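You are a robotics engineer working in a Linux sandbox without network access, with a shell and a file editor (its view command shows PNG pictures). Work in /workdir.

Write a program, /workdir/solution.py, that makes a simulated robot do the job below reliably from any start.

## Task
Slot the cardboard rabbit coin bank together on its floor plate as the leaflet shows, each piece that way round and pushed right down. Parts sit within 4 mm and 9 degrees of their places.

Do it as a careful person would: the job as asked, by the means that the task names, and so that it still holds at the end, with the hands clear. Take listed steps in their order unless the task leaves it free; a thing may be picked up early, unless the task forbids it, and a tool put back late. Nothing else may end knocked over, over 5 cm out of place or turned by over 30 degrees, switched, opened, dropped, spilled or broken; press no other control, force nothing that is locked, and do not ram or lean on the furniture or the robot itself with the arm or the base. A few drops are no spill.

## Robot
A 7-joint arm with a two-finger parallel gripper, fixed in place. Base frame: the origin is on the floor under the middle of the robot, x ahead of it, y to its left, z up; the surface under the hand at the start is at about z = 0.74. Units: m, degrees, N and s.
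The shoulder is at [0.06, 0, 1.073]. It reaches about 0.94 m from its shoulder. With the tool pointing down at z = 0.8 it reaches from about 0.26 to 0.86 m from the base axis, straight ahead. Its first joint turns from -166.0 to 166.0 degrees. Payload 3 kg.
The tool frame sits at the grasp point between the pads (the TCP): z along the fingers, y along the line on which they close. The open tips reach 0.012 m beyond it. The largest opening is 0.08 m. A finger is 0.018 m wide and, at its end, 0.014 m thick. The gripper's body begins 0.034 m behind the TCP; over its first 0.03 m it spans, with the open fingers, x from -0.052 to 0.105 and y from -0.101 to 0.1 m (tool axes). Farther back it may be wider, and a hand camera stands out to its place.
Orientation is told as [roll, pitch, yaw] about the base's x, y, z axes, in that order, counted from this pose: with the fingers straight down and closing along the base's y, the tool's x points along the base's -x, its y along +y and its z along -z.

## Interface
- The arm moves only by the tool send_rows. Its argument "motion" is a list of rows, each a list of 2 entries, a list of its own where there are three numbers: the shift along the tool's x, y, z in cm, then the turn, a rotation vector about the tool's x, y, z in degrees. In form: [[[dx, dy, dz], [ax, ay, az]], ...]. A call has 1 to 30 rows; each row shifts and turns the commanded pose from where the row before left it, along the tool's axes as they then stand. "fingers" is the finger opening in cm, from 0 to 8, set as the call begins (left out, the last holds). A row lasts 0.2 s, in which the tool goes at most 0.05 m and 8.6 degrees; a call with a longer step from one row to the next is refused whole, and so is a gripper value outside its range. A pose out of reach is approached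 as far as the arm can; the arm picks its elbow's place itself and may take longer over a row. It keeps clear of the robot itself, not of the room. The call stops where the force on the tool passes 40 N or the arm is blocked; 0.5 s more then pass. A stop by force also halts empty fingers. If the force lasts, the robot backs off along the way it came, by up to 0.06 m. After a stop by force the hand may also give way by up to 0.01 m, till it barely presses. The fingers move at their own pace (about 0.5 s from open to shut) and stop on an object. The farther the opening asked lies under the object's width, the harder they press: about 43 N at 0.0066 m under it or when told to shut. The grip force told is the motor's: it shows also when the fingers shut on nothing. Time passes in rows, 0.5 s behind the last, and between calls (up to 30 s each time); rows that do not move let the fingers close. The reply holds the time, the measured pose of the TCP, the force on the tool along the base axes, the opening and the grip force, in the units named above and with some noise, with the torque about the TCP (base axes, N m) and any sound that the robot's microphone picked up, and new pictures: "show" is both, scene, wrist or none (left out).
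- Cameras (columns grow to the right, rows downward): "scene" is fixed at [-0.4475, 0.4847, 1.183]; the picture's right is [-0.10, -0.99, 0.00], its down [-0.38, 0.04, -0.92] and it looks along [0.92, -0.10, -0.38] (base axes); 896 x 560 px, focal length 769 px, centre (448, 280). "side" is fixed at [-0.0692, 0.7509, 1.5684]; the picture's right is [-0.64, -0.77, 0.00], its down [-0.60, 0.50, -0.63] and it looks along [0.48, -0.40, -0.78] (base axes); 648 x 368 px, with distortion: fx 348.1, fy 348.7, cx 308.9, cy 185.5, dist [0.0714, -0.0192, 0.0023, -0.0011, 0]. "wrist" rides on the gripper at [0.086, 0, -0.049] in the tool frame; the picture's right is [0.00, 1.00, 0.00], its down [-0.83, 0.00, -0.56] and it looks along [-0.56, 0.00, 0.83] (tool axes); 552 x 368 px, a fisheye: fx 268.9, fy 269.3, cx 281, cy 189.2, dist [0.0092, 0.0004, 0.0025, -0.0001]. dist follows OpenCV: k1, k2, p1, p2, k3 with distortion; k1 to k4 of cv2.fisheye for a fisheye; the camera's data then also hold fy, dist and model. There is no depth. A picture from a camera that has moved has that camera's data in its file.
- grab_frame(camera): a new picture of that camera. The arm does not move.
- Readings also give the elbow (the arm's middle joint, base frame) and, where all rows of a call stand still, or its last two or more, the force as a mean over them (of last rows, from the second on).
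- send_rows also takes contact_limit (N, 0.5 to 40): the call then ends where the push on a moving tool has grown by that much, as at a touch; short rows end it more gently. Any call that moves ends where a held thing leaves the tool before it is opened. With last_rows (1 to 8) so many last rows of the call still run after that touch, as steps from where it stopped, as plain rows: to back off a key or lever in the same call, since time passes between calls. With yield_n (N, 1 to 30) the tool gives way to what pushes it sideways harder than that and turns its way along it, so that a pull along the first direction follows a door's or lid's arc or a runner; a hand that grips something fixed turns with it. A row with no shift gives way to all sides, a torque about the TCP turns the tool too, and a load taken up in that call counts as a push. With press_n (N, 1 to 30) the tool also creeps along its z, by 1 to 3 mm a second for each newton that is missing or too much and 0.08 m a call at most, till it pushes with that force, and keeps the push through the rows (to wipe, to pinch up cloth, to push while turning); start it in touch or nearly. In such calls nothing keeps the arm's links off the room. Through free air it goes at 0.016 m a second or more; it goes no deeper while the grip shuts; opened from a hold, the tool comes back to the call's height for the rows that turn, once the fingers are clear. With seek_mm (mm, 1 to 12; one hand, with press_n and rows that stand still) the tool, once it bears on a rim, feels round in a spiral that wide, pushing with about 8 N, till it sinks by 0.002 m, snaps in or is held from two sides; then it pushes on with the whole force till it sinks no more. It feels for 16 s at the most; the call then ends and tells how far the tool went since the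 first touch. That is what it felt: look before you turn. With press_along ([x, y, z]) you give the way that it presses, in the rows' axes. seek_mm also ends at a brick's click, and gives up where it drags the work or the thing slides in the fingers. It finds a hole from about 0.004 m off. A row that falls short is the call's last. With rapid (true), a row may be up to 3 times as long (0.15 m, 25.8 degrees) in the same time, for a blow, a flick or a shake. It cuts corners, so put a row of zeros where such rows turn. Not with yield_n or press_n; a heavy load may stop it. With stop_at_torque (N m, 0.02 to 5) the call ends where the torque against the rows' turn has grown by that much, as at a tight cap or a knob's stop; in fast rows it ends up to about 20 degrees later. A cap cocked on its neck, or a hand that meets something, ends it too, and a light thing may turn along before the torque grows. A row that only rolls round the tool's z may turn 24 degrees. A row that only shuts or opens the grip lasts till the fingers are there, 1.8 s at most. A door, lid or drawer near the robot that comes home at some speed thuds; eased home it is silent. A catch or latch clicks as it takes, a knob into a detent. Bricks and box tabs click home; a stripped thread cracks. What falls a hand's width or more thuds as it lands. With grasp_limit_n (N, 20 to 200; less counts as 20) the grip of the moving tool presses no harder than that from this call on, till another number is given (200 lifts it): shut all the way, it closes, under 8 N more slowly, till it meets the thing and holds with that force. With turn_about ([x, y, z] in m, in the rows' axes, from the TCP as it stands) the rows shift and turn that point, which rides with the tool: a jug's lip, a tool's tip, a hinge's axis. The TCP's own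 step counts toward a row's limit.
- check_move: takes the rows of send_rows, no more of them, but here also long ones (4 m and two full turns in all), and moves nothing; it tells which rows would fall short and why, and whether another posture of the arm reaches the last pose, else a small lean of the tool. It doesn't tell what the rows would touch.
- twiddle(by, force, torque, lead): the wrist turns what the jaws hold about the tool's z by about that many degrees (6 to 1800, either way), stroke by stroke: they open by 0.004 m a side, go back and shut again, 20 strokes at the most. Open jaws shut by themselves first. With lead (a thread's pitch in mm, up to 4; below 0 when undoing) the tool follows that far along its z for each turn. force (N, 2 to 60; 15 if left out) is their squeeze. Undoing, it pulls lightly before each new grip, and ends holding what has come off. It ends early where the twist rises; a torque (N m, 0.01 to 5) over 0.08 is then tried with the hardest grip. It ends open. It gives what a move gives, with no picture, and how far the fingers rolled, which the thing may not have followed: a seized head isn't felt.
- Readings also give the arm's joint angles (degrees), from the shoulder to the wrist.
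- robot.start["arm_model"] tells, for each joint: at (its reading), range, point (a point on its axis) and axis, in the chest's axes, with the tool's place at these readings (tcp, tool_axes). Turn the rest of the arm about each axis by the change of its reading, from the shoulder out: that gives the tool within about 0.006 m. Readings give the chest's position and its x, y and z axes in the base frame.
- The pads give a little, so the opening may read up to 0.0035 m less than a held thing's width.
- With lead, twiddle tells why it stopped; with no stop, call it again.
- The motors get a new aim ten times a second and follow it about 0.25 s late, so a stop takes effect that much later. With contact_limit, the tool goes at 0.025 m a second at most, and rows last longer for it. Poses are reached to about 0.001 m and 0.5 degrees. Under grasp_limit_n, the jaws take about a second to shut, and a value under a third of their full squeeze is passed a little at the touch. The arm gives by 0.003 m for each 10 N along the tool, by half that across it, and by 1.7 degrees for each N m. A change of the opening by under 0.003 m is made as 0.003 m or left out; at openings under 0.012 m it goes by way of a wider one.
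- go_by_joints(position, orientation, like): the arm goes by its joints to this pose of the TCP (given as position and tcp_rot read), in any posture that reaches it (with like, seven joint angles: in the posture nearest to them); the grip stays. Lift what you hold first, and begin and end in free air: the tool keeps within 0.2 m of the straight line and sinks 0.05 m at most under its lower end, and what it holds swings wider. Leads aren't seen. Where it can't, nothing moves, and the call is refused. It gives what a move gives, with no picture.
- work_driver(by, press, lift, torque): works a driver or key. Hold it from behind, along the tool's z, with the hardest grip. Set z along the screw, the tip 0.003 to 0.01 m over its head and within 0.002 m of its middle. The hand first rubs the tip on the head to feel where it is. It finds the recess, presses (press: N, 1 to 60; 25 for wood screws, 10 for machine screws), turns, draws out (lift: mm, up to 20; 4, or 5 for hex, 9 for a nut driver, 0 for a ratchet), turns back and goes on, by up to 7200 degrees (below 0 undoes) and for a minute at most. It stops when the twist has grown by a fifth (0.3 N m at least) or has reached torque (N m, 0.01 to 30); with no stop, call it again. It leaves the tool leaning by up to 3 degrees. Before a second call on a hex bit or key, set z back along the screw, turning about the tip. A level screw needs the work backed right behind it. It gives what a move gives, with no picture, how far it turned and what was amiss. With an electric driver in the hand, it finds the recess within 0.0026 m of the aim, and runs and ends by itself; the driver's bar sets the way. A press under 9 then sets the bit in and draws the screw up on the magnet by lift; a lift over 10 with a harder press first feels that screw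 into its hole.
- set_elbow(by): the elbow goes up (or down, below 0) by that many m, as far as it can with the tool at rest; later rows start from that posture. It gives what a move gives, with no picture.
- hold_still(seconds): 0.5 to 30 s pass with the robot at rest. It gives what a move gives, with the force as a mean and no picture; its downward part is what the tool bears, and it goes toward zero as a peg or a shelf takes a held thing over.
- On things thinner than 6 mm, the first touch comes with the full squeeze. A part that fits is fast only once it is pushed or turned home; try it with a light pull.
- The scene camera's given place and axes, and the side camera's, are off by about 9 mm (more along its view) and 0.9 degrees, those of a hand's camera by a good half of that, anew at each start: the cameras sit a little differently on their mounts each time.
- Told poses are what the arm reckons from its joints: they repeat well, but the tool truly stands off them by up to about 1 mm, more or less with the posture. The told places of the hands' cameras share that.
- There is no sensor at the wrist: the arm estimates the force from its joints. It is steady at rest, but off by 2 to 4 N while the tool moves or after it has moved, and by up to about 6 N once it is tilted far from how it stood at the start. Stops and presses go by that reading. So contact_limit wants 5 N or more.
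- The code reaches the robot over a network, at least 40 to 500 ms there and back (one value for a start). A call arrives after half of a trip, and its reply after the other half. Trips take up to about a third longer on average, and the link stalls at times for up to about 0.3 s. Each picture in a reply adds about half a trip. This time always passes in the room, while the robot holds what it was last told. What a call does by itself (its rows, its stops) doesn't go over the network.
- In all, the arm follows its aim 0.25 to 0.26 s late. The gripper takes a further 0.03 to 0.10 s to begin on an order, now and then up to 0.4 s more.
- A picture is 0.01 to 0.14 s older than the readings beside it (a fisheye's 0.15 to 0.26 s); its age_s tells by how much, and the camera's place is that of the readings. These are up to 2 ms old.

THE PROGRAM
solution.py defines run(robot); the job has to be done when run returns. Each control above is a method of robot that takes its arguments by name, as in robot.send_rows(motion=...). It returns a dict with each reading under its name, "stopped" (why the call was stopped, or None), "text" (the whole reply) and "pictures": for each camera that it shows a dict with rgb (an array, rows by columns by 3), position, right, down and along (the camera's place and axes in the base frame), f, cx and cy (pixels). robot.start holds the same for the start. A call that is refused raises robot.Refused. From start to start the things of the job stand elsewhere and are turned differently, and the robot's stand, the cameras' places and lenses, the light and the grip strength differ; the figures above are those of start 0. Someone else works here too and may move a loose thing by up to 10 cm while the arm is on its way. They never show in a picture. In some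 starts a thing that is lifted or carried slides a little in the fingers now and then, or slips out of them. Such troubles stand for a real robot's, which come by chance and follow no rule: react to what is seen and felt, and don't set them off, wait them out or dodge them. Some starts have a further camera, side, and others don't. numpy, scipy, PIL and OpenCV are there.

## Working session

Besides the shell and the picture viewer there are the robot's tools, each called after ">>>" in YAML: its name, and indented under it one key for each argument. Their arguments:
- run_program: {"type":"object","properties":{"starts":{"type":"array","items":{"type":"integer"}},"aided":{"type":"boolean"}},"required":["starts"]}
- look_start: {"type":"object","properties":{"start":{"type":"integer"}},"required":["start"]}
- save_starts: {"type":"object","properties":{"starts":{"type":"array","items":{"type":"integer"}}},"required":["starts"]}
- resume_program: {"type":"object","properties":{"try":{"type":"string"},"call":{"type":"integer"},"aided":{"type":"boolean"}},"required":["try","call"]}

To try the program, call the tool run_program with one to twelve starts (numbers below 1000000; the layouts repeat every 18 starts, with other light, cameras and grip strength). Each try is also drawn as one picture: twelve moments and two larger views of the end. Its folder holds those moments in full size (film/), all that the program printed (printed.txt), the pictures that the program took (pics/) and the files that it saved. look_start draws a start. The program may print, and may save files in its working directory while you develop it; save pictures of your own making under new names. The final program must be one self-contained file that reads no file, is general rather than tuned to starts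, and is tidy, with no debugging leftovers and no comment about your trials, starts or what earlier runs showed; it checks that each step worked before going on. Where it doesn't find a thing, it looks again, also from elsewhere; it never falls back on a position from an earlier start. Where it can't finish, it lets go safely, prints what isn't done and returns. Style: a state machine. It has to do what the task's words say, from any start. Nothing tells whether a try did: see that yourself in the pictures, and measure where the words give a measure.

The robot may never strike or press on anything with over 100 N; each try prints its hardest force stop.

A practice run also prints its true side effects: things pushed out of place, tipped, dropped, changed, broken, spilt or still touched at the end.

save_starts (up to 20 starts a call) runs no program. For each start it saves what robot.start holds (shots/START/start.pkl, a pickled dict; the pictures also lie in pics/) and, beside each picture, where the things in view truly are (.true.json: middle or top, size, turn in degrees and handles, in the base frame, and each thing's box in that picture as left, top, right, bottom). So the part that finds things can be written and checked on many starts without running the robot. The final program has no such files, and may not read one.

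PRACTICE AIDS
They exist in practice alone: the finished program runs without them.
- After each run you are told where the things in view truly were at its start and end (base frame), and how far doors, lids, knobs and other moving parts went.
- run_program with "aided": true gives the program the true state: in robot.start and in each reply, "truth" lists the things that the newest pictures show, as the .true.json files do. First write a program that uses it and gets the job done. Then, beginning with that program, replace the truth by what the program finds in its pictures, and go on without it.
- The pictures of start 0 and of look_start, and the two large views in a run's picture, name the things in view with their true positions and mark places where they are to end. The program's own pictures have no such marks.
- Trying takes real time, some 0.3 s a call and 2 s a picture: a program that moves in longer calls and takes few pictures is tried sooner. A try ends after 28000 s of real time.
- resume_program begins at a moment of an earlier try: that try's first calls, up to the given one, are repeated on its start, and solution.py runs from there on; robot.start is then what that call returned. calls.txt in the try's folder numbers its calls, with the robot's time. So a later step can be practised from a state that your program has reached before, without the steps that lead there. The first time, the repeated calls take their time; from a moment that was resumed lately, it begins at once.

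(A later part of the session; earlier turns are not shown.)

```bash
cd /workdir && cat src/c_view.py src/d_arm.py src/e_fit.py
```

```text
# ---------------------------------------------------------------- pictures

FINGER = [((-10, 10), (-1, 17), (-9, 14)), ((-11, 12), (5, 27), (-24, -5)), ((-12, 12), (10, 32), (-40, -20))]


def sample(image, pixels):
    """Values of an image at any array of pixel positions; 0 outside it."""
    flat = pixels.reshape(-1, 2).astype(np.float32)
    padded = np.resize(flat, (len(flat) // 1024 + 1, 1024, 2))
    values = cv2.remap(image, padded, None, cv2.INTER_LINEAR)
    return values.reshape((-1,) + image.shape[2:])[:len(flat)].reshape(pixels.shape[:-1] + image.shape[2:])


def warmth(rgb):
    """Above about -0.1 on card and wood, below that on the green board and the blue table."""
    return np.log((rgb[..., 0] + 6) / (rgb[..., 1] + 6))


class View:
    """A picture. `told` is its camera in the base frame as the robot tells it,
    `pose` the camera in the board frame as far as that is known."""

    def __init__(self, picture, tool=None, opening=0.0):
        self.focal = np.array([picture["f"], picture.get("fy", picture["f"])])
        self.centre = np.array([picture["cx"], picture["cy"]])
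        self.fisheye = picture["dist"] if picture.get("model") == "fisheye" else None
        self.told = shift(*1000 * np.array(picture["position"]))
        axes = np.array([picture["right"], picture["down"], picture["along"]]).T
        self.told[:3, :3] = Rotation.from_matrix(axes).as_matrix()
        self.pose = None
        rgb = picture["rgb"].astype(np.float32) + 4
        self.size = np.array(rgb.shape[1::-1])
        self.rgb = cv2.GaussianBlur(rgb, (0, 0), 0.6)
        self.grey = np.log(self.rgb).mean(2)
        red, green, blue = cv2.split(np.log(cv2.GaussianBlur(rgb, (0, 0), 1.2)))
        self.green = ((green - red > 0.1) & (green - blue > -0.03)).astype(np.float32)
        self.board_warmth = np.median(warmth(self.rgb)[self.green > 0]) + 0.1 if self.green.any() else -0.2
        self.fingers = np.zeros_like(self.green)
        if tool is not None:
            for box in FINGER:
                for side in (-1, 1):
                    corners = (np.array(list(product(*box))) + (0, opening / 2, 0)) * (1, side, 1)
                    pixels = self.project(apply(tool, corners), self.told)
                    cv2.fillConvexPoly(self.fingers, cv2.convexHull(np.int32(pixels)), 1)

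    def behind_fingers(self, pixels):
        return sample(self.fingers, pixels) > 0

    def project(self, points, pose=None):
        local = apply(inv(self.pose if pose is None else pose), points)
        xy, depth = local[..., :2], local[..., 2:]
        if self.fisheye is None:
            return self.centre + self.focal * xy / np.maximum(depth, 1)
        angle = np.arctan2(norm(xy, axis=-1, keepdims=True), depth)
        bent = angle * np.polyval(np.r_[self.fisheye[::-1], 1], angle ** 2)
        return self.centre + self.focal * unit(xy) * bent

    def shows(self, pixels, margin=6):
        inside = ((pixels > margin) & (pixels < self.size - 1 - margin)).all(-1)
        if self.fisheye is None:
            return inside
        return inside & (norm(pixels - self.centre, axis=-1) < 1.03 * self.focal[0])

    def flatten(self, image, xs, ys, z=0.0):
        """An image laid onto a level plane of the board frame, and where it was in view."""
        pixels = self.project(np.stack(np.broadcast_arrays(xs[None], ys[:, None], z), -1))
        return sample(image, pixels), self.shows(pixels)


# ---------------------------------------------------------------- the board

GRID = 20
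BOARD_X, BOARD_Y = (-410, 410), (-205, 115)


def grid_samples():
    xs = np.arange(BOARD_X[0] + 10, BOARD_X[1], GRID)
    ys = np.arange(BOARD_Y[0] + 10, BOARD_Y[1], GRID)
    rows = [(x, y + d, 0, 0, 1, 0) for x in xs for y in ys[:-1] for d in (6, 14)]
    rows += [(x + d, y, 0, 1, 0, 0) for x in xs[:-1] for y in ys for d in (6, 14)]
    return np.hsplit(np.array(rows, float), 2)


GRID_POINTS, GRID_ALONG = grid_samples()


def peak(profiles, offsets):
    """Place and height of each profile's highest peak; no height at a profile's end."""
    top = profiles.argmax(1)
    inner = np.clip(top, 1, len(offsets) - 2)
    low, mid, high = (profiles[np.arange(len(top)), inner + k] for k in (-1, 0, 1))
    part = 0.5 * (low - high) / np.minimum(low - 2 * mid + high, -1e-6)
    return offsets[inner] + np.clip(part, -1, 1) * (offsets[1] - offsets[0]), mid * (top == inner)


def find_grid_lines(view, reach):
    """Grid points on bare board, the pixels where their lines are seen, and the lines' normals."""
    pixels = view.project(GRID_POINTS)
    along = view.project(GRID_POINTS + GRID_ALONG) - pixels
    normal = unit(along[:, ::-1] * (-1, 1))
    across = abs(((view.project(GRID_POINTS + GRID_ALONG[:, [1, 0, 2]]) - pixels) * normal).sum(1))
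    keep = view.shows(pixels) & (across * GRID > 8) & (norm(along, axis=1) * GRID > 6)
    keep &= sample(cv2.erode(view.green, np.ones((7, 7))), pixels) > 0.9
    pixels, along, normal = pixels[keep], along[keep], normal[keep]
    offsets = np.arange(-reach - 2.5, reach + 2.51, 0.5)
    across = pixels[:, None] + normal[:, None] * offsets[:, None]
    profiles = np.mean([sample(view.grey, across + k * along[:, None]) for k in range(-3, 4)], 0)
    ridge = profiles[:, 5:-5] - (profiles[:, :-10] + profiles[:, 10:]) / 2
    offset, height = peak(ridge, offsets[5:-5])
    seen = height > 0.03
    return GRID_POINTS[keep][seen], (pixels + normal * offset[:, None])[seen], normal[seen], keep.sum()


def fit_grid(view, reaches=(6, 4, 2, 2)):
    """Sets view.pose by the board's grid; tells whether the grid bears that out."""
    start = view.pose
    for reach in reaches:
        points, pixels, normals, tried = find_grid_lines(view, reach)
        if len(points) < 40:
            return False

        def misfit(six):
            return ((view.project(points, start @ twist(six)) - pixels) * normals).sum(1)

        six = solve(misfit, untwist(inv(start) @ view.pose), (20, 20, 20, 3, 3, 3), reach / 5)
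        view.pose = start @ twist(six)
    good = (abs(misfit(six)) < 0.5).sum()
    view.note = (int(good), int(tried), round(float(np.median(abs(misfit(six)))), 2))  #DBG
    return good >= max(40, 0.6 * tried)


def grid_frame(view):
    """Some frame that lies on the board's grid, from the grid's two waves in the flattened picture."""
    steps = np.arange(-512, 512, 2.0)
    xs, ys = view.pose[0, 3] + steps, view.pose[1, 3] + steps
    ridge = view.grey - cv2.GaussianBlur(view.grey, (0, 0), 2.5)
    bare, shown = view.flatten(cv2.erode(view.green, np.ones((9, 9))), xs, ys)
    weight = bare * shown / (1 + (steps[None] ** 2 + steps[:, None] ** 2) / 250 ** 2) ** 2
    if weight.sum() < 300:
        return None
    lines = view.flatten(ridge, xs, ys)[0] * weight
    power = np.fft.fftshift(abs(np.fft.fft2(lines, (2048, 2048)))).astype(np.float32)
    angle, rate = np.meshgrid(np.radians(np.arange(0, 90, 0.25)), np.linspace(0.9, 1.1, 41) / GRID)
    waves = [rate[..., None] * np.stack([np.cos(angle + a), np.sin(angle + a)], -1) for a in (0, np.pi / 2)]
    best = np.prod([sample(power, 1024 + 4096 * wave) for wave in waves], 0).argmax()
    places = np.stack(np.meshgrid(xs, ys), -1)
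    origin = (places * weight[..., None]).sum((0, 1)) / weight.sum()
    for wave in (wave.reshape(-1, 2)[best] for wave in waves):
        phase = np.angle((lines * np.exp(2j * np.pi * (places - origin) @ wave)).sum())
        origin = origin + phase / (2 * np.pi) * wave / (wave @ wave)
    return shift(*origin) @ turn(z=np.degrees(angle.flat[best])) @ shift(y=-GRID_POINTS[-1, 1] % GRID - GRID)


def find_board(view):
    """Sets view.pose from a level guess of any place and heading; tells whether one pose alone fits."""
    frame = grid_frame(view)
    if frame is None:
        return False
    view.pose = inv(frame) @ view.pose
    if not fit_grid(view, (5, 4, 3, 2, 2)):
        return False
    xs, ys = np.arange(-500, 500, 5) + 2.5, np.arange(-295, 205, 5) + 2.5
    x, y = np.meshgrid(xs, ys)
    plate = (abs(x) < PLATE_HALF[0] - 8) & (abs(y) < PLATE_HALF[1] - 5)
    board = (abs(x) < BOARD_X[1]) & (y > BOARD_Y[0]) & (y < BOARD_Y[1])
    if_green = np.select([plate, board], [-8, 1], -4).astype(np.float32)
    if_other = np.select([plate, board], [1, -0.3], 0).astype(np.float32)
    spread = np.arange(-25, 26) * GRID
    wide_xs, wide_ys = np.arange(-1000, 1000, 5) + 2.5, np.arange(-795, 705, 5) + 2.5
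    on_line = shift(y=GRID_POINTS[-1, 1])
    found, options = view.pose, []
    for quarter in range(4):
        view.pose = on_line @ turn(z=90 * quarter) @ inv(on_line) @ found
        if (view.told @ inv(view.pose))[:2, 1] @ view.told[:2, 3] < 0:
            continue
        green, shown = view.flatten(view.green, wide_xs, wide_ys)
        score = (cv2.matchTemplate(green * shown, if_green, cv2.TM_CCORR)
                 + cv2.matchTemplate((1 - green) * shown, if_other, cv2.TM_CCORR))[::4, ::4]
        for index in np.argsort(-score, axis=None)[:2]:
            row, column = np.unravel_index(index, score.shape)
            options.append((score[row, column], shift(-spread[column], -spread[row]) @ view.pose))
    options.sort(key=lambda option: -option[0])
    view.pose = options[0][1]
    view.margin = options[0][0] - options[1][0]  #DBG
    return fit_grid(view, (3, 2, 2)) and options[0][0] - options[1][0] > 30


# ---------------------------------------------------------------- the arm

FINGERS_DOWN = turn(y=180)
STILL = [[0, 0, 0], [0, 0, 0]]


class Arm:
    """Moves the tool to poses in the base frame."""

    def __init__(self, robot):
        self.robot = robot
        self.reading = robot.start
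        self.aim = self.pose
        model = robot.start["arm_model"]
        chest = shift(*1000 * np.array(robot.start["chest position"]))
        chest[:3, :3] = np.transpose(robot.start["chest axes"])
        self.rest = np.array(model["at"])
        self.limits = np.array(model["range"])
        self.points = apply(chest, 1000 * np.array(model["point"]))
        self.axes = unit(np.array(model["axis"]) @ chest[:3, :3].T)
        self.rest_pose = self.pose

    @property
    def pose(self):
        pose = shift(*1000 * np.array(self.reading["position"]))
        pose[:3, :3] = Rotation.from_euler("xyz", self.reading["tcp_rot"], degrees=True).as_matrix()
        return pose @ FINGERS_DOWN

    @property
    def opening(self):
        return 1000 * self.reading["gripper_width"]

    def forward(self, joints):
        pose = np.eye(4)
        for point, axis, angle in zip(self.points, self.axes, joints - self.rest):
            pose = pose @ shift(*point) @ turn(*angle * axis) @ shift(*-point)
        return pose @ self.rest_pose

    def split(self, pose):
        """A pose's yaw, on the branch that the last joint can reach, and the tilt that is left."""
        x, y, z, w = Rotation.from_matrix((pose @ FINGERS_DOWN)[:3, :3]).as_quat()
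        middle = self.bearing(pose) - self.limits[6].mean()
        yaw = (2 * np.degrees(np.arctan2(z, w)) - middle + 180) % 360 - 180 + middle
        return yaw, untwist(turn(z=-yaw) @ pose @ FINGERS_DOWN)[3:]

    def bearing(self, pose):
        x, y, _ = pose[:3, 3] - self.points[1]
        return np.degrees(np.arctan2(y, x))

    def posture(self, pose):
        """Joint angles for a pose with the elbow up, and how far they stay from limits and full stretch."""
        bearing = self.bearing(pose)
        easy = np.array([bearing, 20, 0, 100, 0, 60, bearing - self.split(pose)[0]])

        def misfit(change):
            return untwist(inv(pose) @ self.forward(easy + change)) * (1, 1, 1, 5, 5, 5)

        change = np.zeros(7)
        for spread in (0.1, 0.3, 1, 3):
            change = solve(misfit, change, spread * np.array([3, 3, 1, 3, 3, 3, 3]), rounds=3)
        joints = easy + change
        room = min((joints - self.limits[:, 0]).min(), (self.limits[:, 1] - joints).min(), joints[3] - 42)
        return joints, room if norm(misfit(change)) < 2 else -90

    def row_to(self, pose):
        """The row that leads the aim to a pose, rounded as the robot takes it."""
        six = untwist(inv(self.aim) @ pose)
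        step, swing = (six[:3] / 10).round(2), six[3:].round(2)
        self.aim = self.aim @ shift(*10 * step) @ turn(*swing)
        return [step.tolist(), swing.tolist()]

    def rows_to(self, goal, step):
        origin = self.aim
        (yaw0, tilt0), (yaw1, tilt1) = self.split(origin), self.split(goal)
        way = goal[:3, 3] - origin[:3, 3]
        swing = np.hypot(yaw1 - yaw0, norm(tilt1 - tilt0))
        count = int(np.ceil(max(norm(way) / step, swing / 7.5) - 0.02))
        return [self.row_to(shift(*origin[:3, 3] + part * way) @ turn(z=yaw0 + part * (yaw1 - yaw0))
                            @ turn(*tilt0 + part * (tilt1 - tilt0)) @ FINGERS_DOWN)
                for part in np.arange(1, count + 1) / max(count, 1)]

    def move(self, *legs, show="none", **options):
        """Goes straight from pose to pose, each leg given as (pose, mm a row); tells why it ended early, if it did."""
        rows = [row for goal, step in legs for row in self.rows_to(goal, step)]
        if show != "none":
            rows += [STILL] * 3
        calls = [rows[first:first + 30] for first in range(0, len(rows), 30)] or [[STILL]]
        for call in calls:
            self.reading = self.robot.send_rows(motion=call, show=show if call is calls[-1] else "none", **options)
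            why = self.reading["stopped"] or ("out of reach" in self.reading["text"] and "out of reach")
            if why:
                self.aim = self.pose
                return why
        return None

    def unwind(self):
        """Brings the elbow back up where it has wandered; needs free air round the hand."""
        joints = self.posture(self.aim)[0]
        orientation = Rotation.from_matrix((self.aim @ FINGERS_DOWN)[:3, :3]).as_euler("xyz", degrees=True)
        with suppress(self.robot.Refused):
            self.reading = self.robot.go_by_joints(position=(self.aim[:3, 3] / 1000).tolist(),
                                                   orientation=orientation.tolist(), like=joints.tolist())


# ---------------------------------------------------------------- outlines in pictures

def hidden(points, eye, bodies):
    """Which points are hidden from the eye by bodies, given as (kind, pose)."""
    out = np.zeros(len(points), bool)
    for kind, pose in bodies:
        origin, rays = apply(inv(pose), eye), (points - eye) @ pose[:3, :3]
        for face in (-CARD / 2, CARD / 2):
            part = (face - origin[1]) / np.where(abs(rays[:, 1]) < 1e-6, 1e-6, rays[:, 1])
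            out |= (part > 0) & (part < 1) & kind.covers(origin + rays * part[:, None])
    return out


def silhouette(view, kind, pose, others, floor):
    """The points of a piece's outline that a view shows against what lies behind:
    in the piece's frame, as pixels, and the pixels' tangents and outward normals."""
    eye = apply(inv(pose), view.pose[:3, 3])
    wall_shown = ((eye - kind.rim) * kind.outward).sum(1) > 0
    rows = []
    for side in (-1, 1):
        edge = wall_shown != (side * eye[1] > CARD / 2)
        points = kind.rim[edge] + (0, side * CARD / 2, 0)
        rows.append(np.stack([points, points + kind.along[edge], points + 0.7 * (kind.outward[edge] + (0, side, 0))]))
    points, ahead, beside = np.concatenate(rows, 1)
    placed = apply(pose, points)
    pixels = view.project(placed)
    tangent = view.project(apply(pose, ahead)) - pixels
    normal = unit(tangent[:, ::-1] * (-1, 1))
    normal *= np.sign(((view.project(apply(pose, beside)) - pixels) * normal).sum(1))[:, None]
    keep = view.shows(pixels) & ~view.behind_fingers(pixels) & (placed[:, 2] > floor)
    keep &= norm(tangent, axis=1) * norm(placed - view.pose[:3, 3], axis=1) > 0.3 * view.focal[0]
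    keep &= ~hidden(apply(pose, beside), view.pose[:3, 3], [(kind, pose), *others])
    return points[keep], pixels[keep], tangent[keep], normal[keep]


def find_edges(view, pixels, tangent, normal, reach):
    """How far along each normal the clearest edge lies, and how clear it is."""
    offsets = np.arange(-reach - 1.5, reach + 1.51, 0.5)
    across = pixels[:, None] + normal[:, None] * offsets[:, None]
    colours = np.mean([sample(view.rgb, across + k * tangent[:, None]) for k in (-1, 0, 1)], 0)
    inner, outer = colours[:, :-4], colours[:, 4:]
    contrast = norm(outer - inner, axis=2) / (norm(colours, axis=2).mean(1, keepdims=True) + 10)
    cooling = warmth(inner) - warmth(outer)
    return peak(np.sqrt(contrast * np.maximum(cooling, 0) + 0.05 * contrast ** 2), offsets[2:-2])


def fit_outline(views, kind, guess, spread, others=(), floor=-np.inf, reaches=(4, 3, 2, 1.5)):
    """The pose near the guess at which a piece's outline lies on edges in the
    views, and the share of the outline that then does."""
    six = np.zeros(6)
    for reach in reaches:
        found, tried = [], 0
        for view in views:
            points, pixels, tangent, normal = silhouette(view, kind, guess @ twist(six), others, floor)
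            if len(points):
                offset, clear = find_edges(view, pixels, tangent, normal, reach)
                seen = clear > CLEAR_EDGE
                found.append((view, points[seen], (pixels + normal * offset[:, None])[seen], normal[seen]))
                tried += len(points)
        if tried < 12:
            return guess, 0.0

        def misfit(six):
            pose = guess @ twist(six)
            return np.concatenate([((view.project(apply(pose, points)) - pixels) * normal).sum(1)
                                   for view, points, pixels, normal in found])

        six = solve(misfit, six, spread, reach / 3, rounds=3)
    return guess @ twist(six), (abs(misfit(six)) < 0.8).sum() / tried


CLEAR_EDGE = 0.04
```

```bash
cd /workdir && cat src/g_job.py src/x_dev.py
```

```text
# ---------------------------------------------------------------- the job

FAST, SLOW, CREEP = 45, 8, 2
BOARD_HEIGHT = 747
EASY_REACH = 645
STANDING = (2, 0.3, 0.15, 0.3, 1, 0.3)
LYING = (2, 0.15, 2, 0.3, 3, 0.3)
SEATED = (0.3, 0.3, 0.3, 1, 1, 3)
PROBES = [(0, 0), (0, 0.7), (0, -0.7), (1.2, 0), (-1.2, 0), (0, 1.4), (0, -1.4)]
TRIES = 5


class Surprise(Exception):
    """Something did not go as planned; the job goes on by way of the state `recover`."""


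def upright(heading):
    return turn(z=heading) @ turn(x=180)


def raised(pose, height):
    return shift(z=max(height - pose[2, 3], 0)) @ pose


def displaced(pose, six):
    """A pose shifted, and turned about its own origin, along the board's axes."""
    return shift(*pose[:3, 3]) @ twist(six) @ shift(*-pose[:3, 3]) @ pose


def middle(kind, pose):
    return apply(pose, (kind.rim.min(0) + kind.rim.max(0)) / 2)


class Job:
    """The state machine. Each state is a method that returns the next one."""

    def __init__(self, robot):
        self.robot, self.arm = robot, Arm(robot)
        self.pieces = leaflet()
        self.start_view = View(robot.start["pictures"]["wrist"], self.arm.pose, self.arm.opening)
        self.camera = inv(self.arm.pose) @ self.start_view.told
        self.mount = np.eye(4)
        self.board = None
        self.drawn = 0.0
        self.piece = self.grip = self.hold = None
        self.setbacks = 0

    def run(self):
        state = self.locate
        while state:
            self.enter(state)  #DBG
            try:
                state = state()
            except Surprise as surprise:
                print(f"{state.__name__}, {self.piece.name if self.piece else 'board'}: {str(surprise)[:60]}")
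                self.setbacks += 1
                state = self.recover if self.setbacks <= TRIES else None

    # ------------------------------------------------------------ moving and looking

    @property
    def here(self):
        return inv(self.board) @ self.arm.pose

    @property
    def aim(self):
        return inv(self.board) @ self.arm.aim

    def bodies(self, but=None):
        return [(piece.kind, piece.pose) for piece in self.pieces if piece.pose is not None and piece is not but]

    def room(self, pose):
        return self.arm.posture(self.board @ pose)[1]

    def feel(self, *legs, **options):
        """A move that may end early; tells why it did."""
        return self.arm.move(*[(self.board @ pose, step) for pose, step in legs], **options)

    def go(self, *legs, **options):
        why = self.feel(*legs, **options)
        if why:
            raise Surprise(why)

    def clear_height(self, start, goal):
        """How high the tool has to be to pass over all that stands near its way."""
        way = np.linspace(start[:2, 3], goal[:2, 3], 12)
        top = 115 if any(piece.pose is None for piece in self.pieces) else 40
        for kind, pose in self.bodies(self.piece if self.hold is not None else None):
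            rim = apply(pose, kind.rim)
            if norm(rim[::8, None, :2] - way, axis=2).min() < 140:
                top = max(top, rim[:, 2].max())
        hanging = 14
        if self.hold is not None:
            hanging = max(hanging, *(tool[2, 3] - apply(tool @ self.hold, self.piece.kind.rim)[:, 2].min()
                                     for tool in (start, goal)))
        return top + hanging + 25

    def way_to(self, goal):
        height = self.clear_height(self.aim, goal)
        return [(raised(self.aim, height), FAST), (raised(goal, height), FAST), (goal, 30)]

    def picture(self, *legs, **options):
        self.go(*legs, show="wrist", **options)
        view = View(self.arm.reading["pictures"]["wrist"], self.arm.pose, self.arm.opening)
        view.pose = inv(self.board) @ view.told @ self.mount
        return view

    def look(self, *legs, **options):
        """Moves, takes a picture and sets the board's place by it; a change has to show twice."""
        view = self.picture(*legs, **options)
        for _ in range(3):
            expected = view.pose
            if fit_grid(view):
                self.board = view.told @ self.mount @ inv(view.pose)
                if gap(expected, view.pose)[0] < 3:
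                    return view
            view = self.picture()
        raise Surprise("the board is not where it was")

    def eye(self, place, heading, target=None):
        """The tool's pose with the camera at a place; with a target, leaned most of the way toward it."""
        pose = upright(heading)
        if target is not None:
            axis = np.cross((pose @ self.camera)[:3, 2], unit(np.subtract(target, place)))
            pose = turn(*np.degrees(axis) * 0.8) @ pose
        return shift(*place - (pose @ self.camera @ self.mount)[:3, 3]) @ pose

    def reachable(self, poses):
        return max(poses, key=lambda pose: min(self.room(pose), 8))

    def eyes_on(self, piece, pose, floor):
        """Tool poses round a piece, those that show most of it first."""
        centre, rated = middle(piece.kind, pose), []
        for heading in range(-210, 121, 30):
            eye = self.eye(centre + apply(turn(z=heading), (150, 0, 130)), heading)
            eye = raised(eye, self.clear_height(eye, eye))
            view = copy(self.start_view)
            view.pose = eye @ self.camera
            _, _, tangent, _ = silhouette(view, piece.kind, pose, self.bodies(piece), floor)
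            facing = abs(unit(view.pose[:3, 3] - centre) @ pose[:3, 1])
            rated.append((norm(tangent, axis=1).sum() * facing, eye))
        rated.sort(key=lambda item: -item[0])
        return (eye for _, eye in rated if (eye @ self.camera)[1, 3] < BOARD_Y[1] + 25 and self.room(eye) > 8)

    # ------------------------------------------------------------ finding the board and the kit

    def locate(self):
        view = self.start_view
        view.pose = shift(z=-BOARD_HEIGHT) @ view.told
        if not find_board(view):
            raise Surprise("no board")
        self.board = view.told @ inv(view.pose)
        return self.calibrate

    def overview(self, tool):
        view = self.picture(*self.way_to(tool))
        return view if find_board(view) else None

    def calibrate(self):
        """Finds how the camera sits on the hand. Views between which only the wrist rolls count most."""
        spot = shift(0, -100, 175)
        stands = [(spot @ upright(heading), 1) for heading in (-180, -90, 0)]
        for leans in ((-22, -17, -12), (28, 22, 16)):
            tools = [spot @ shift(y=2.5 * lean) @ turn(x=lean) @ upright(-90) for lean in leans]
            stands.append((self.reachable(tools), 0.4))
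        views = [(self.overview(tool), weight) for tool, weight in stands]

        def misfit(x):
            return np.concatenate([
                untwist(inv(self.board @ twist(x[6:]) @ view.pose) @ view.told @ twist(x[:6]))
                * (1, 1, 1, 5, 5, 5) * weight for view, weight in views])

        if not all(view for view, _ in views):
            raise Surprise("the board is not in sight")
        x = solve(misfit, np.zeros(12), 100)
        if abs(misfit(x)).max() > 2:
            raise Surprise("the views disagree")
        self.mount, self.board = twist(x[:6]), self.board @ twist(x[6:])
        return self.draw_nearer

    def slide_board(self, edge, height, by):
        """Slides the board along its y, with both fingertips at a height behind an edge."""
        way = np.sign(by)
        touch = shift(0, edge - 9 * way, height + 12) @ upright(-90)
        behind = shift(y=-7 * way) @ touch
        self.look(*self.way_to(shift(0, 0, 30) @ behind), fingers=8)
        before = self.board
        self.go((behind, 4), contact_limit=10)
        end = shift(y=by - 5 * way) @ touch
        self.go((shift(y=by) @ touch, 4), (end, SLOW), (shift(z=30) @ end, SLOW))
        self.find_again()
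        self.drawn -= (inv(before) @ self.board)[1, 3]

    def find_again(self):
        for x, y, z in ((0, -150, 230), (0, -150, 330), (150, -200, 330), (-150, -200, 330)):
            tool = shift(x, y, z) @ upright(-90)
            view = self.overview(raised(tool, self.clear_height(tool, tool)))
            if view:
                self.board = view.told @ self.mount @ inv(view.pose)
                return
        raise Surprise("the board is not in sight")

    def draw_nearer(self):
        too_far = -apply(inv(self.board), self.arm.points[1])[1] - EASY_REACH
        if too_far > 5:
            self.slide_board(PLATE_HALF[1] + 8, 2.5, -min(too_far, 45))
        return self.survey

    def survey(self):
        eyes = []
        for side, heading in ((1, 180), (-1, 0)):
            far = [((190 * side, y, 220), heading, (240 * side, -90, 20)) for y in (70, 40, 10, -20)]
            near = [((230 * side, y, 200), -90, (230 * side, -60, 20)) for y in (-290, -260, -230)]
            eyes += [near, far] if side < 0 else [far, near]
        views = [self.look(*self.way_to(self.reachable([self.eye(*eye) for eye in options]))) for options in eyes]
        self.find_pieces(views)
        return self.choose

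    # ------------------------------------------------------------ one piece

    def choose(self):
        piece = self.piece = next((piece for piece in self.pieces if not piece.seated), None)
        if piece is None:
            return self.push_back
        if abs(self.arm.reading["joint angles"][2]) > 40:
            self.go((raised(self.aim, self.clear_height(self.aim, self.aim) + 50), FAST))
            self.arm.unwind()
        self.grip = max(piece.kind.grips, key=lambda grip: min(
            self.room(shift(z=60) @ piece.pose @ grip), self.room(piece.pose @ grip), self.room(piece.seat @ grip), 8))
        return self.inspect

    @property
    def wide(self):
        return (self.piece.kind.span + 11.5) / 10

    @property
    def holding(self):
        return self.hold is not None and -3.6 < self.arm.opening - self.piece.kind.span < 1.5

    def inspect(self):
        piece = self.piece
        lying = piece.kind is BACK
        view = self.look(*self.way_to(next(self.eyes_on(piece, piece.pose, 0 if lying else 14))), fingers=self.wide)
        pose, share = fit_outline([view], piece.kind, piece.pose, LYING if lying else STANDING,
                                  self.bodies(piece), 0 if lying else 14)
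        self.note("inspect", piece.pose, pose, share)  #DBG
        if share < 0.25:
            raise Surprise("not where it was")
        piece.pose = pose
        return self.grasp

    def grasp(self):
        piece = self.piece
        self.look(*self.way_to(shift(z=25) @ piece.pose @ self.grip))
        self.go((piece.pose @ self.grip, 5), contact_limit=10)
        squeeze = 20 if piece.kind.span > CARD else 200
        self.go(fingers=0, grasp_limit_n=squeeze)
        self.look()  #DBG
        off = untwist(inv(self.here) @ piece.pose @ self.grip)
        self.hold = twist(off * (1, 0, 1, 0, 1, 0)) @ inv(self.grip)
        if not self.holding:
            raise Surprise("not in the fingers")
        return self.carry

    def place(self):
        """The piece's seat as the pieces that it slots into really stand."""
        piece, planned, real = self.piece, [], []
        for other in self.pieces:
            if other.name in piece.into:
                foot = apply(other.seat, apply(inv(other.seat), piece.seat[:3, 3]) * (1, 0, 1))
                joint = [foot, foot + (0, 0, piece.kind.entry)]
                planned += list(apply(inv(piece.seat), joint))
                real += list(apply(other.pose @ inv(other.seat), joint))
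        six = solve(lambda six: (apply(piece.seat @ twist(six), planned) - real).ravel(), np.zeros(6), 20, rounds=2)
        return piece.seat @ twist(six)

    def carry_to(self, pose):
        """Lifts the piece out of where it is and takes it to a pose."""
        lifted = shift(z=25) @ self.aim
        goal = pose @ inv(self.hold)
        clear = self.clear_height(self.aim, goal)
        self.look((lifted, SLOW), (raised(lifted, clear), FAST), (raised(goal, clear), FAST), (goal, 25))
        if not self.holding:
            raise Surprise("it left the fingers")

    def lower(self, place, height, end):
        """Feels the piece down toward a place, a little aside where it is blocked; tells whether it got there."""
        tool = place @ inv(self.hold)
        along = place[:3, 0] if self.piece.kind.span == CARD else tool[:3, 0]
        up = place[:3, abs(place[2, :3]).argmax()]
        up = up * np.sign(up[2])
        for x, y in PROBES:
            aside = x * along + y * np.cross(up, along)
            back = (shift(*up * 3) @ self.aim, SLOW) if x or y else (self.aim, SLOW)
            self.go(back, (shift(*aside + up * (height + 3)) @ tool, SLOW))
            self.feel((shift(*aside + up * (end or -2.5)) @ tool, CREEP), contact_limit=8)
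            height = (self.here - tool)[:3, 3] @ up
            self.note("lower", shift(*aside) @ tool, self.here, height)  #DBG
            if not self.holding:
                raise Surprise("it left the fingers")
            if height < end + 2.2:
                return True
        return False

    def let_go(self):
        span = self.piece.kind.span
        self.go(fingers=(span + (8 if span > CARD else 4.5)) / 10)
        self.hold = None
        self.go((shift(z=30) @ self.aim, SLOW))

    def carry(self):
        self.carry_to(displaced(self.place(), self.piece.kind.way[0]))
        return self.insert

    def insert(self):
        kind, place = self.piece.kind, self.place()
        if kind.way[1:]:
            self.go(*[(displaced(place, six) @ inv(self.hold), 4) for six in kind.way[1:]], contact_limit=14)
        if not self.lower(place, kind.entry, kind.drop):
            raise Surprise("blocked")
        return self.release

    def release(self):
        piece = self.piece
        if not piece.into[0] in ("muzzle", "face"):
            self.go((shift(z=piece.kind.drop) @ self.place() @ inv(self.hold), SLOW))
        else:
            self.go((shift(z=piece.kind.drop) @ piece.seat @ inv(self.hold), SLOW))
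        piece.pose = self.place()
        self.let_go()
        return self.press if piece.kind.drop else self.verify

    def press(self):
        """Pushes down, with shut fingertips, a piece that the hand could not take all the way."""
        piece = self.piece
        top = piece.kind.rim[abs(piece.kind.rim[:, 0]) < 2, 2].max()
        touch = shift(*apply(piece.pose, (0, 0, top))) @ turn(y=-15) @ upright(0) @ shift(z=-12)
        self.look(*self.way_to(touch @ shift(z=-15)), fingers=0)
        self.feel((shift(z=-5) @ touch, CREEP), contact_limit=8)
        self.note("press", touch, self.here, 0)  #DBG
        self.go((touch @ shift(z=-25), SLOW))
        return self.verify

    def verify(self):
        piece = self.piece
        eyes = self.eyes_on(piece, piece.pose, PLATE_TOP + 1)
        views = [self.look(*self.way_to(next(eyes)))]
        if piece.kind in (MUZZLE, FACE, PAW):
            views.append(self.look(*self.way_to(next(eyes))))
        piece.seated = True
        self.setbacks = 0
        for other in self.pieces[1:]:
            if other is piece or (other.seated and other.kind in (PAW, MUZZLE, FACE)):
                pose, share = fit_outline(views, other.kind, other.pose, SEATED, self.bodies(other), PLATE_TOP + 1)
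                self.note("verify " + other.name, other.seat, pose, share)  #DBG
                if share > 0.5 and other.kind in (PAW, MUZZLE, FACE):
                    other.pose = pose
        return self.choose

    # ------------------------------------------------------------ setbacks

    def recover(self):
        if not self.holding:
            self.hold = None
            self.go(fingers=max(self.arm.opening / 10, self.wide if self.piece else 0))
        self.go((shift(z=self.piece.kind.way[0][2] if self.piece else 30) @ self.aim, SLOW))
        self.find_again()
        return self.put_back if self.holding else self.survey

    def showing_pose(self):
        """Where the piece is held to face the scene camera, with bare board behind it."""
        spot = np.array([0, -150, 0.0])
        toward = unit((apply(inv(self.board), 1000 * np.array(self.robot.start["pictures"]["scene"]["position"])) - spot) * (1, 1, 0))
        tool = upright(np.degrees(np.arctan(toward[1] / toward[0])) - 90)
        rim = apply(tool @ self.hold, self.piece.kind.rim)
        return shift(*spot + 50 * toward - (*rim.mean(0)[:2], rim[:, 2].min() - 25)) @ tool @ self.hold

    def put_back(self):
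        """Returns the piece to its holder, where it can be seen and gripped anew."""
        piece = self.piece
        self.carry_to(shift(z=35) @ piece.pose)
        self.lower(piece.pose, 25, 0)
        self.let_go()
        return self.survey

    def push_back(self):
        for _ in range(2):
            if self.drawn > 3:
                self.slide_board(BOARD_Y[0], -4.5, self.drawn)
        self.go((raised(self.aim, 330), FAST))
        return None

import pickle,sys
np.set_printoptions(precision=1,suppress=True,linewidth=200)
SRC=[(-180,80,16),(-325,80,16),(185,80,16),(325,80,16),(165,-80,10),(-160,-80,16),(-160,-160,10),(-260,-160,10),(160,-160,10),(250,-160,10),(-290,-80,10),(-175,0,20),(-300,0,16),(290,-80,10),(185,0,16),(270,0,16)]
def rest(k,i):
    u,v,h=SRC[i]
    if k is BACK: return shift(u,v,12)@turn(x=-90)
    if k is EAR: return shift(u-10.7,v,25)@turn(y=14.7)
    o=k.corners; return shift(u-(o[:,0].min()+o[:,0].max())/2,v,2-o[:,1].min())
class Spy:
    def __init__(s,robot,job): s.robot=robot; s.job=job; s.start=robot.start; s.Refused=robot.Refused
    def go_by_joints(s,**o): s.job.say('   joints'); return s.robot.go_by_joints(**o)
    def send_rows(s,motion,**o):
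        j=s.job
        if j.state in('shown',) and o.get('show')=='wrist': o['show']='both'
        R=s.robot.send_rows(motion=motion,**o)
        j.say('   call',len(motion),{k:v for k,v in o.items() if v!='none'},'t',R['time_s'],'F',R['wrist_force'],'w',R['gripper_width'],R['grasp_force'],'j',R['joint angles'],'STOP '+R['stopped'] if R['stopped'] else '',
              [l for l in R['text'].split('\n') if l.split(':')[0] not in ('time_s','position','tcp_rot','wrist_force','wrist_torque','gripper_width','grasp_force','joint angles','elbow',"joints allow a turn about the tool's z of",'chest position','chest axes','truth') and not l.startswith('stopped')] or '')
        return R
SCENE=False
class Dev(Job):
    def __init__(s,robot):
        s.log=[]; s.lines=[]; s.state='start'; s.count={}
        super().__init__(Spy(robot,s))
    def say(s,*a): s.lines.append(' '.join(str(x) for x in a)[:700])
    def enter(s,state): s.state=state.__name__; s.say('==',s.state,s.piece.name if s.piece else '')
    def note(s,tag,a,b,q): s.say('  ',tag,untwist(inv(a)@b),round(float(q),2))
    def picture(s,*a,**o):
        v=super().picture(*a,**o); R=s.arm.reading
        i=s.pieces.index(s.piece)-1 if s.piece else -1; key='%d %s'%(i,s.state); n=s.count[key]=s.count.get(key,-1)+1
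        s.log.append(dict(tag=key+str(n),pic=R['pictures']['wrist'],scene=R['pictures'].get('scene'),tool=s.arm.pose,aim=s.arm.aim,opening=s.arm.opening,view=v,pred=v.pose,E=s.mount,joints=R['joint angles'],truth=R.get('truth'),hold=s.hold,grip=s.grip,time=R['time_s'],poses=[p.pose for p in s.pieces],seated=[p.seated for p in s.pieces]))
        s.say('   pic',key+str(n),'off aim',untwist(inv(s.arm.aim)@s.arm.pose))
        return v
    def carry(s):
        s.state='shown'; s.carry_to(s.showing_pose()); s.state='carry'
        return super().carry()
    def survey(s):
        r=super().survey(); s.state='shown'; s.picture(); s.state='survey'; return r
    def run(s):
        state=s.locate
        while state:
            s.enter(state)
            try: state=state()
            except Surprise as e:
                print(f"{state.__name__}, {s.piece.name if s.piece else 'board'}: {str(e)[:60]}"); s.setbacks+=1
                state=s.recover if s.setbacks<=2 else None
                if s.piece and s.hold is not None and not s.holding or s.state=='inspect':
                    s.state='drop'; s.hold=None; s.go((raised(s.aim,200),FAST),fingers=8); s.find_again()
                    try: s.survey()
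                    except Surprise: pass
                    s.state='top'
                    for x in (-260,-130,0,130,260): s.picture(*s.way_to(s.eye((x,-60,290),-90,(x,-50,0))))
                    return
    def find_pieces(s,views):
        for i,p in enumerate(s.pieces[1:]):
            if not p.seated: p.pose=rest(p.kind,i)
        for i,p in enumerate(s.pieces[1:]):
            if p.seated: continue
            ly=p.kind is BACK
            P,q=fit_outline(views,p.kind,p.pose,LYING if ly else STANDING,s.bodies(p),0 if ly else 14); s.note('survey '+p.name,p.pose,P,q); p.pose=P
def run(robot):
    x=Dev(robot)
    try: x.run()
    finally:
        for l in x.log: l['pose']=l.pop('view').pose
        pickle.dump(x.log,open('log.pkl','wb')); open('log.txt','w').write('\n'.join(x.lines))
        print('E',untwist(x.mount),'drawn',round(x.drawn,1),'probes',sum(l.startswith('   lower') for l in x.lines)-sum(l.startswith(('== insert','== put_back')) for l in x.lines))
```

```bash
cd /workdir && cat src/f_find.py dev.py fake.py t_find.py
```

```text
def solid(views, points):
    """How surely something stands at each point: two views show it, and none sees the board or table through it."""
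    sure, count = np.ones(points.shape[:-1], np.float32), 0
    for view in views:
        pixels = view.project(points)
        shown = view.shows(pixels) & ~view.behind_fingers(pixels)
        shown &= norm(points - view.pose[:3, 3], axis=-1) < 480
        warm = np.clip((sample(warmth(view.rgb), pixels) - view.board_warmth) / 0.25, 0, 1)
        sure = np.minimum(sure, np.where(shown, warm, 1))
        count = count + shown
    return sure * (count >= 2)


def stencil(inside):
    """Weights that give 1 on a solid shape with nothing round it."""
    ring = (cv2.dilate(np.uint8(inside), np.ones((7, 7))) > 0) & ~inside
    return inside / inside.sum() - ring / ring.sum()


def standing_places(views, kinds):
    """Likely poses of pieces that stand upright along the board: (score, kind, pose)."""
    xs, ys, zs = np.arange(-420, 420, 2.0), np.arange(*BOARD_Y, 2.0), np.arange(12, 120, 2.0)
    space = np.stack([solid(views, np.stack(np.broadcast_arrays(xs, y, zs[:, None]), -1)) for y in ys])
    space -= 0.25 * (np.roll(space, 5, 0) + np.roll(space, -5, 0))
    waves = np.fft.rfft(space)
    window = np.stack(np.broadcast_arrays(np.fft.ifftshift(xs), 0, zs[:, None]), -1)
    for kind in kinds:
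        for yaw, pitch in product((0,) if kind.mirrored else (0, 180), (-15, 0, 15)):
            pose = turn(z=yaw) @ turn(y=pitch)
            pose = shift(z=HOLDER_FLOOR - apply(pose, kind.rim)[:, 2].min()) @ pose
            weights = np.fft.rfft(stencil(kind.covers(apply(inv(pose), window)))).conj()
            score = np.fft.irfft(np.einsum("yzk,zk->yk", waves, weights))
            for row, column in summits(score):
                yield score[row, column], kind, shift(xs[column], ys[row]) @ pose


def summits(score, least=0.3):
    score = np.float32(score)
    return np.argwhere((score == cv2.dilate(score, np.ones((11, 11)))) & (score > least))


HOLDER_FLOOR = 2.0
import pickle,glob,os
for f in sorted(glob.glob('/workdir/src/[a-r]_*.py')): exec(compile(open(f).read(),f,'exec'))
np.set_printoptions(precision=2,suppress=True,linewidth=200)
def load(run): return {l['tag']:l for l in pickle.load(open(f'/workdir/runs/{run}/log.pkl','rb'))}
def mkview(l,opening=None):
    v=View(l['pic'],l['tool'],l.get('opening',opening)); v.pose=l['pose']; v.raw=l['pic']['rgb']; return v
def draw(v,bodies,others=(),floor=-1e9,z=4,half=70,label='',centre=None):
    c=v.project(apply(bodies[0][1],bodies[0][0].rim.mean(0))) if centre is None else np.array(centre)
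    M=np.array([[z,0,z*(half-c[0])],[0,z,z*(half-c[1])]]); im=cv2.warpAffine(v.raw,M,(2*half*z,)*2,flags=cv2.INTER_CUBIC)
    im=(255*(im/255.)**0.7).astype(np.uint8)
    for kind,pose in bodies:
        p,px,t,n=silhouette(v,kind,pose,[o for o in others if o[1] is not pose],floor)
        if not len(p): continue
        off,cl=find_edges(v,px,t,n,1.5)
        for q,o,k in zip(px,off,cl): cv2.circle(im,tuple(np.int32((q-c+half)*z*16)),20,(0,255,0) if k>CLEAR_EDGE and abs(o)<0.8 else (255,0,0),-1,cv2.LINE_AA,4)
    cv2.putText(im,label,(5,18),0,0.55,(255,255,0),1); return im
def sheet(ims,name,cols=4):
    ims=list(ims)
    while len(ims)%cols: ims.append(ims[0]*0)
    cv2.imwrite('/workdir/v/'+name,np.vstack([np.hstack(ims[i:i+cols]) for i in range(0,len(ims),cols)])[:,:,::-1])
SRC=[(-180,80,16),(-325,80,16),(185,80,16),(325,80,16),(165,-80,10),(-160,-80,16),(-160,-160,10),(-260,-160,10),(160,-160,10),(250,-160,10),(-290,-80,10),(-175,0,20),(-300,0,16),(290,-80,10),(185,0,16),(270,0,16)]
KIT=leaflet()[1:]
def rest(i):
    k=KIT[i].kind; u,v,h=SRC[i]
    if k is BACK: return shift(u,v,12)@turn(x=-90)
    if k is EAR: return shift(u-11.7,v,25)@turn(y=14.7)
    o=k.corners; return shift(u-(o[:,0].min()+o[:,0].max())/2,v,2-o[:,1].min())
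def rect(v,kind,pose,S=5,xr=(-70,70),zr=(-20,26),label='',dots=True):
    eye=apply(inv(pose),v.pose[:3,3]); y=np.sign(eye[1])*2
    xs=np.arange(*xr,1/S); zs=np.arange(zr[1],zr[0],-1/S)
    P=np.stack(np.broadcast_arrays(xs[None],y,zs[:,None]),-1)
    px=v.project(apply(pose,P)).astype(np.float32)
    im=cv2.remap(v.raw,px,None,cv2.INTER_CUBIC); im=(255*(im/255.)**0.7).astype(np.uint8)
    if dots:
        for x,_,z in kind.rim: cv2.circle(im,(int((x-xr[0])*S*16),int((zr[1]-z)*S*16)),16,(0,0,255),-1,cv2.LINE_AA,4)
    cv2.putText(im,label,(4,14),0,0.45,(255,255,0),1); return im
"""A kinematic stand-in for the robot: catches plain coding errors and reach problems."""
import pickle,numpy as np,sys
import solution as S
from scipy.spatial.transform import Rotation
class Fake:
    class Refused(Exception): pass
    def __init__(s,n):
        s.start=pickle.load(open(f'/workdir/shots/{n}/start.pkl','rb')); s.arm=S.Arm(s); s.pose=s.arm.pose; s.w=.08; s.t=0; s.cam=S.inv(s.pose)@S.View(s.start['pictures']['wrist']).told; s.worst={}
    def reply(s):
        c=s.pose@s.cam; p=dict(s.start['pictures']['wrist'],position=c[:3,3]/1000,right=c[:3,0],down=c[:3,1],along=c[:3,2])
        q,room=s.arm.posture(s.pose); job=s.job; key=(job.piece.name if job.piece else '',job.state)
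        if room<8: s.worst[key]=(round(room),q.round().astype(int).tolist())
        return dict(s.start,position=(s.pose[:3,3]/1000).tolist(),tcp_rot=Rotation.from_matrix((s.pose@S.FINGERS_DOWN)[:3,:3]).as_euler('xyz',degrees=True).tolist(),gripper_width=s.w,time_s=s.t,pictures={'wrist':p},text='',stopped=None,**{'joint angles':q.tolist()})
    def send_rows(s,motion,fingers=None,**o):
        assert 1<=len(motion)<=30
        for d,a in motion:
            assert np.linalg.norm(d)<=5 and np.linalg.norm(a)<=8.6,(d,a); s.pose=s.pose@S.twist(np.r_[10*np.array(d),a]); s.t+=.2
            if s.job.state in('draw_nearer','push_back') and s.pose[2,3]<747+16 and abs(d[0])>.3 and abs(d[0])<.41: s.job.true=S.shift(*s.pose[:3,:3]@(8.6*np.array(d)))@s.job.true
        if fingers is not None: assert 0<=fingers<=8; s.w=fingers/100 if fingers else (s.job.piece.kind.span-.5)/1000
        s.t+=.8; return s.reply()
    def go_by_joints(s,**o): return s.reply()
real=S.find_board
for n in map(int,sys.argv[1:]):
    r=Fake(n); j=r.job=S.Dev(r); j.true=None
    def find(v):
        if j.true is None: ok=real(v); j.true=v.told@S.inv(v.pose); S.fit_grid=find; return ok
        v.pose=S.inv(j.true)@v.told; return True
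    grid=S.fit_grid; S.find_board=find; S.fit_outline=lambda v,k,g,*a,**kw:(g,1.0)
    j.run(); S.fit_grid=grid
    print(n,'t',round(r.t),'pics',len(j.log),'drawn',round(j.drawn),r.worst)
from dev import *
import sys,time
for run in sys.argv[1:]:
    L=load(run); vs=[mkview(l,80) for t,l in L.items() if t.startswith('cal') and l['ok']]
    t=time.time(); kinds=list({p.kind:0 for p in KIT if p.kind is not BACK})
    c=sorted(standing_places(vs,kinds),key=lambda r:-r[0]); print(run,len(c),time.time()-t,[round(v.board_warmth,2) for v in vs])
    for i,p in enumerate(KIT):
        if p.kind is BACK: continue
        near=[r for r in c if abs(r[2][1,3]-rest(i)[1,3])<15 and abs(r[2][0,3]-rest(i)[0,3])<40]
        print('%-10s'%p.name,' | '.join('%.2f %s %s'%(s,k.name,np.round(untwist(inv(rest(i))@P)[[0,1,4,5]]).astype(int)) for s,k,P in near[:3]))
    print('else',[(round(s,2),k.name,np.round(P[:2,3])) for s,k,P in c if all(abs(P[1,3]-rest(i)[1,3])>15 or abs(P[0,3]-rest(i)[0,3])>60 for i in range(16))][:4])
```

View /workdir/start0/pics/000_scene.png

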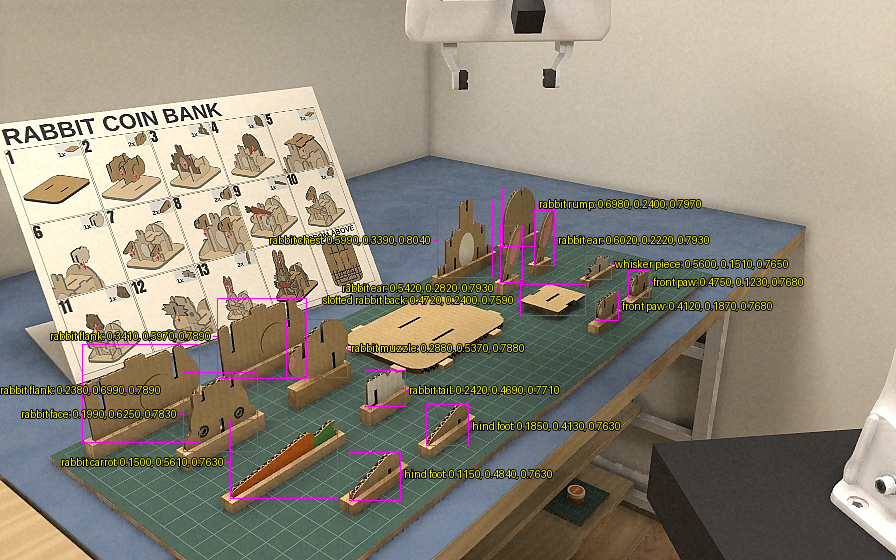

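```bash
cd /workdir && ls runs runs/010_start3 v | head -120; df -h . | tail -1; cat runs/010_start3/printed.txt; grep -n "^==" runs/010_start3/log.txt | head -20; tail -5 runs/010_start3/log.txt | cut -c1-250
```

```text
runs:
002_start0
003_start0
004_start3
005_start0
006_start1
006_start15
006_start2
006_start4
006_start5
006_start6
007_start1
007_start4
007_start6
008_start6
009_start0
009_start15
009_start4
009_start9
010_start10
010_start11
010_start12
010_start13
010_start14
010_start16
010_start17
010_start2
010_start3
010_start5
010_start7
010_start8

runs/010_start3:
calls.txt
film
film.png
log.pkl
log.txt
pics
printed.txt
solution.py

v:
a.png
b.png
c.png
sheet0.png
sheet1.png
sheet2.png
wsheet.png
/dev/vda        252G  3.7G   78G   5% /
E [-1.9 -0.6  9.6  0.5 -0.1 -0.2] drawn 0.0 probes 0
1:== locate 
2:== calibrate 
13:== draw_nearer 
14:== survey 
41:== choose 
42:== inspect far flank
46:== grasp far flank
53:== carry far flank
59:== insert far flank
63:== release far flank
67:== verify far flank
71:== choose far flank
74:== inspect near flank
78:== grasp near flank
85:== carry near flank
90:== insert near flank
94:== release near flank
98:== verify near flank
102:== choose near flank
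103:== inspect chest
   verify face [ 0.2 -0.3  0.   0.6 -0.2 -1.3] 0.45
   verify near ear [-0.8  0.   0.2 -0.4  0.2  1.5] 0.45
== choose near ear
== push_back 
   call 2 {} t 699.6 F [0.2, 0.3, -0.4] w 0.0095 0.0 j [38.0, -15.2, 17.5, 133.6, 5.1, 60.8, 7.4]  
```

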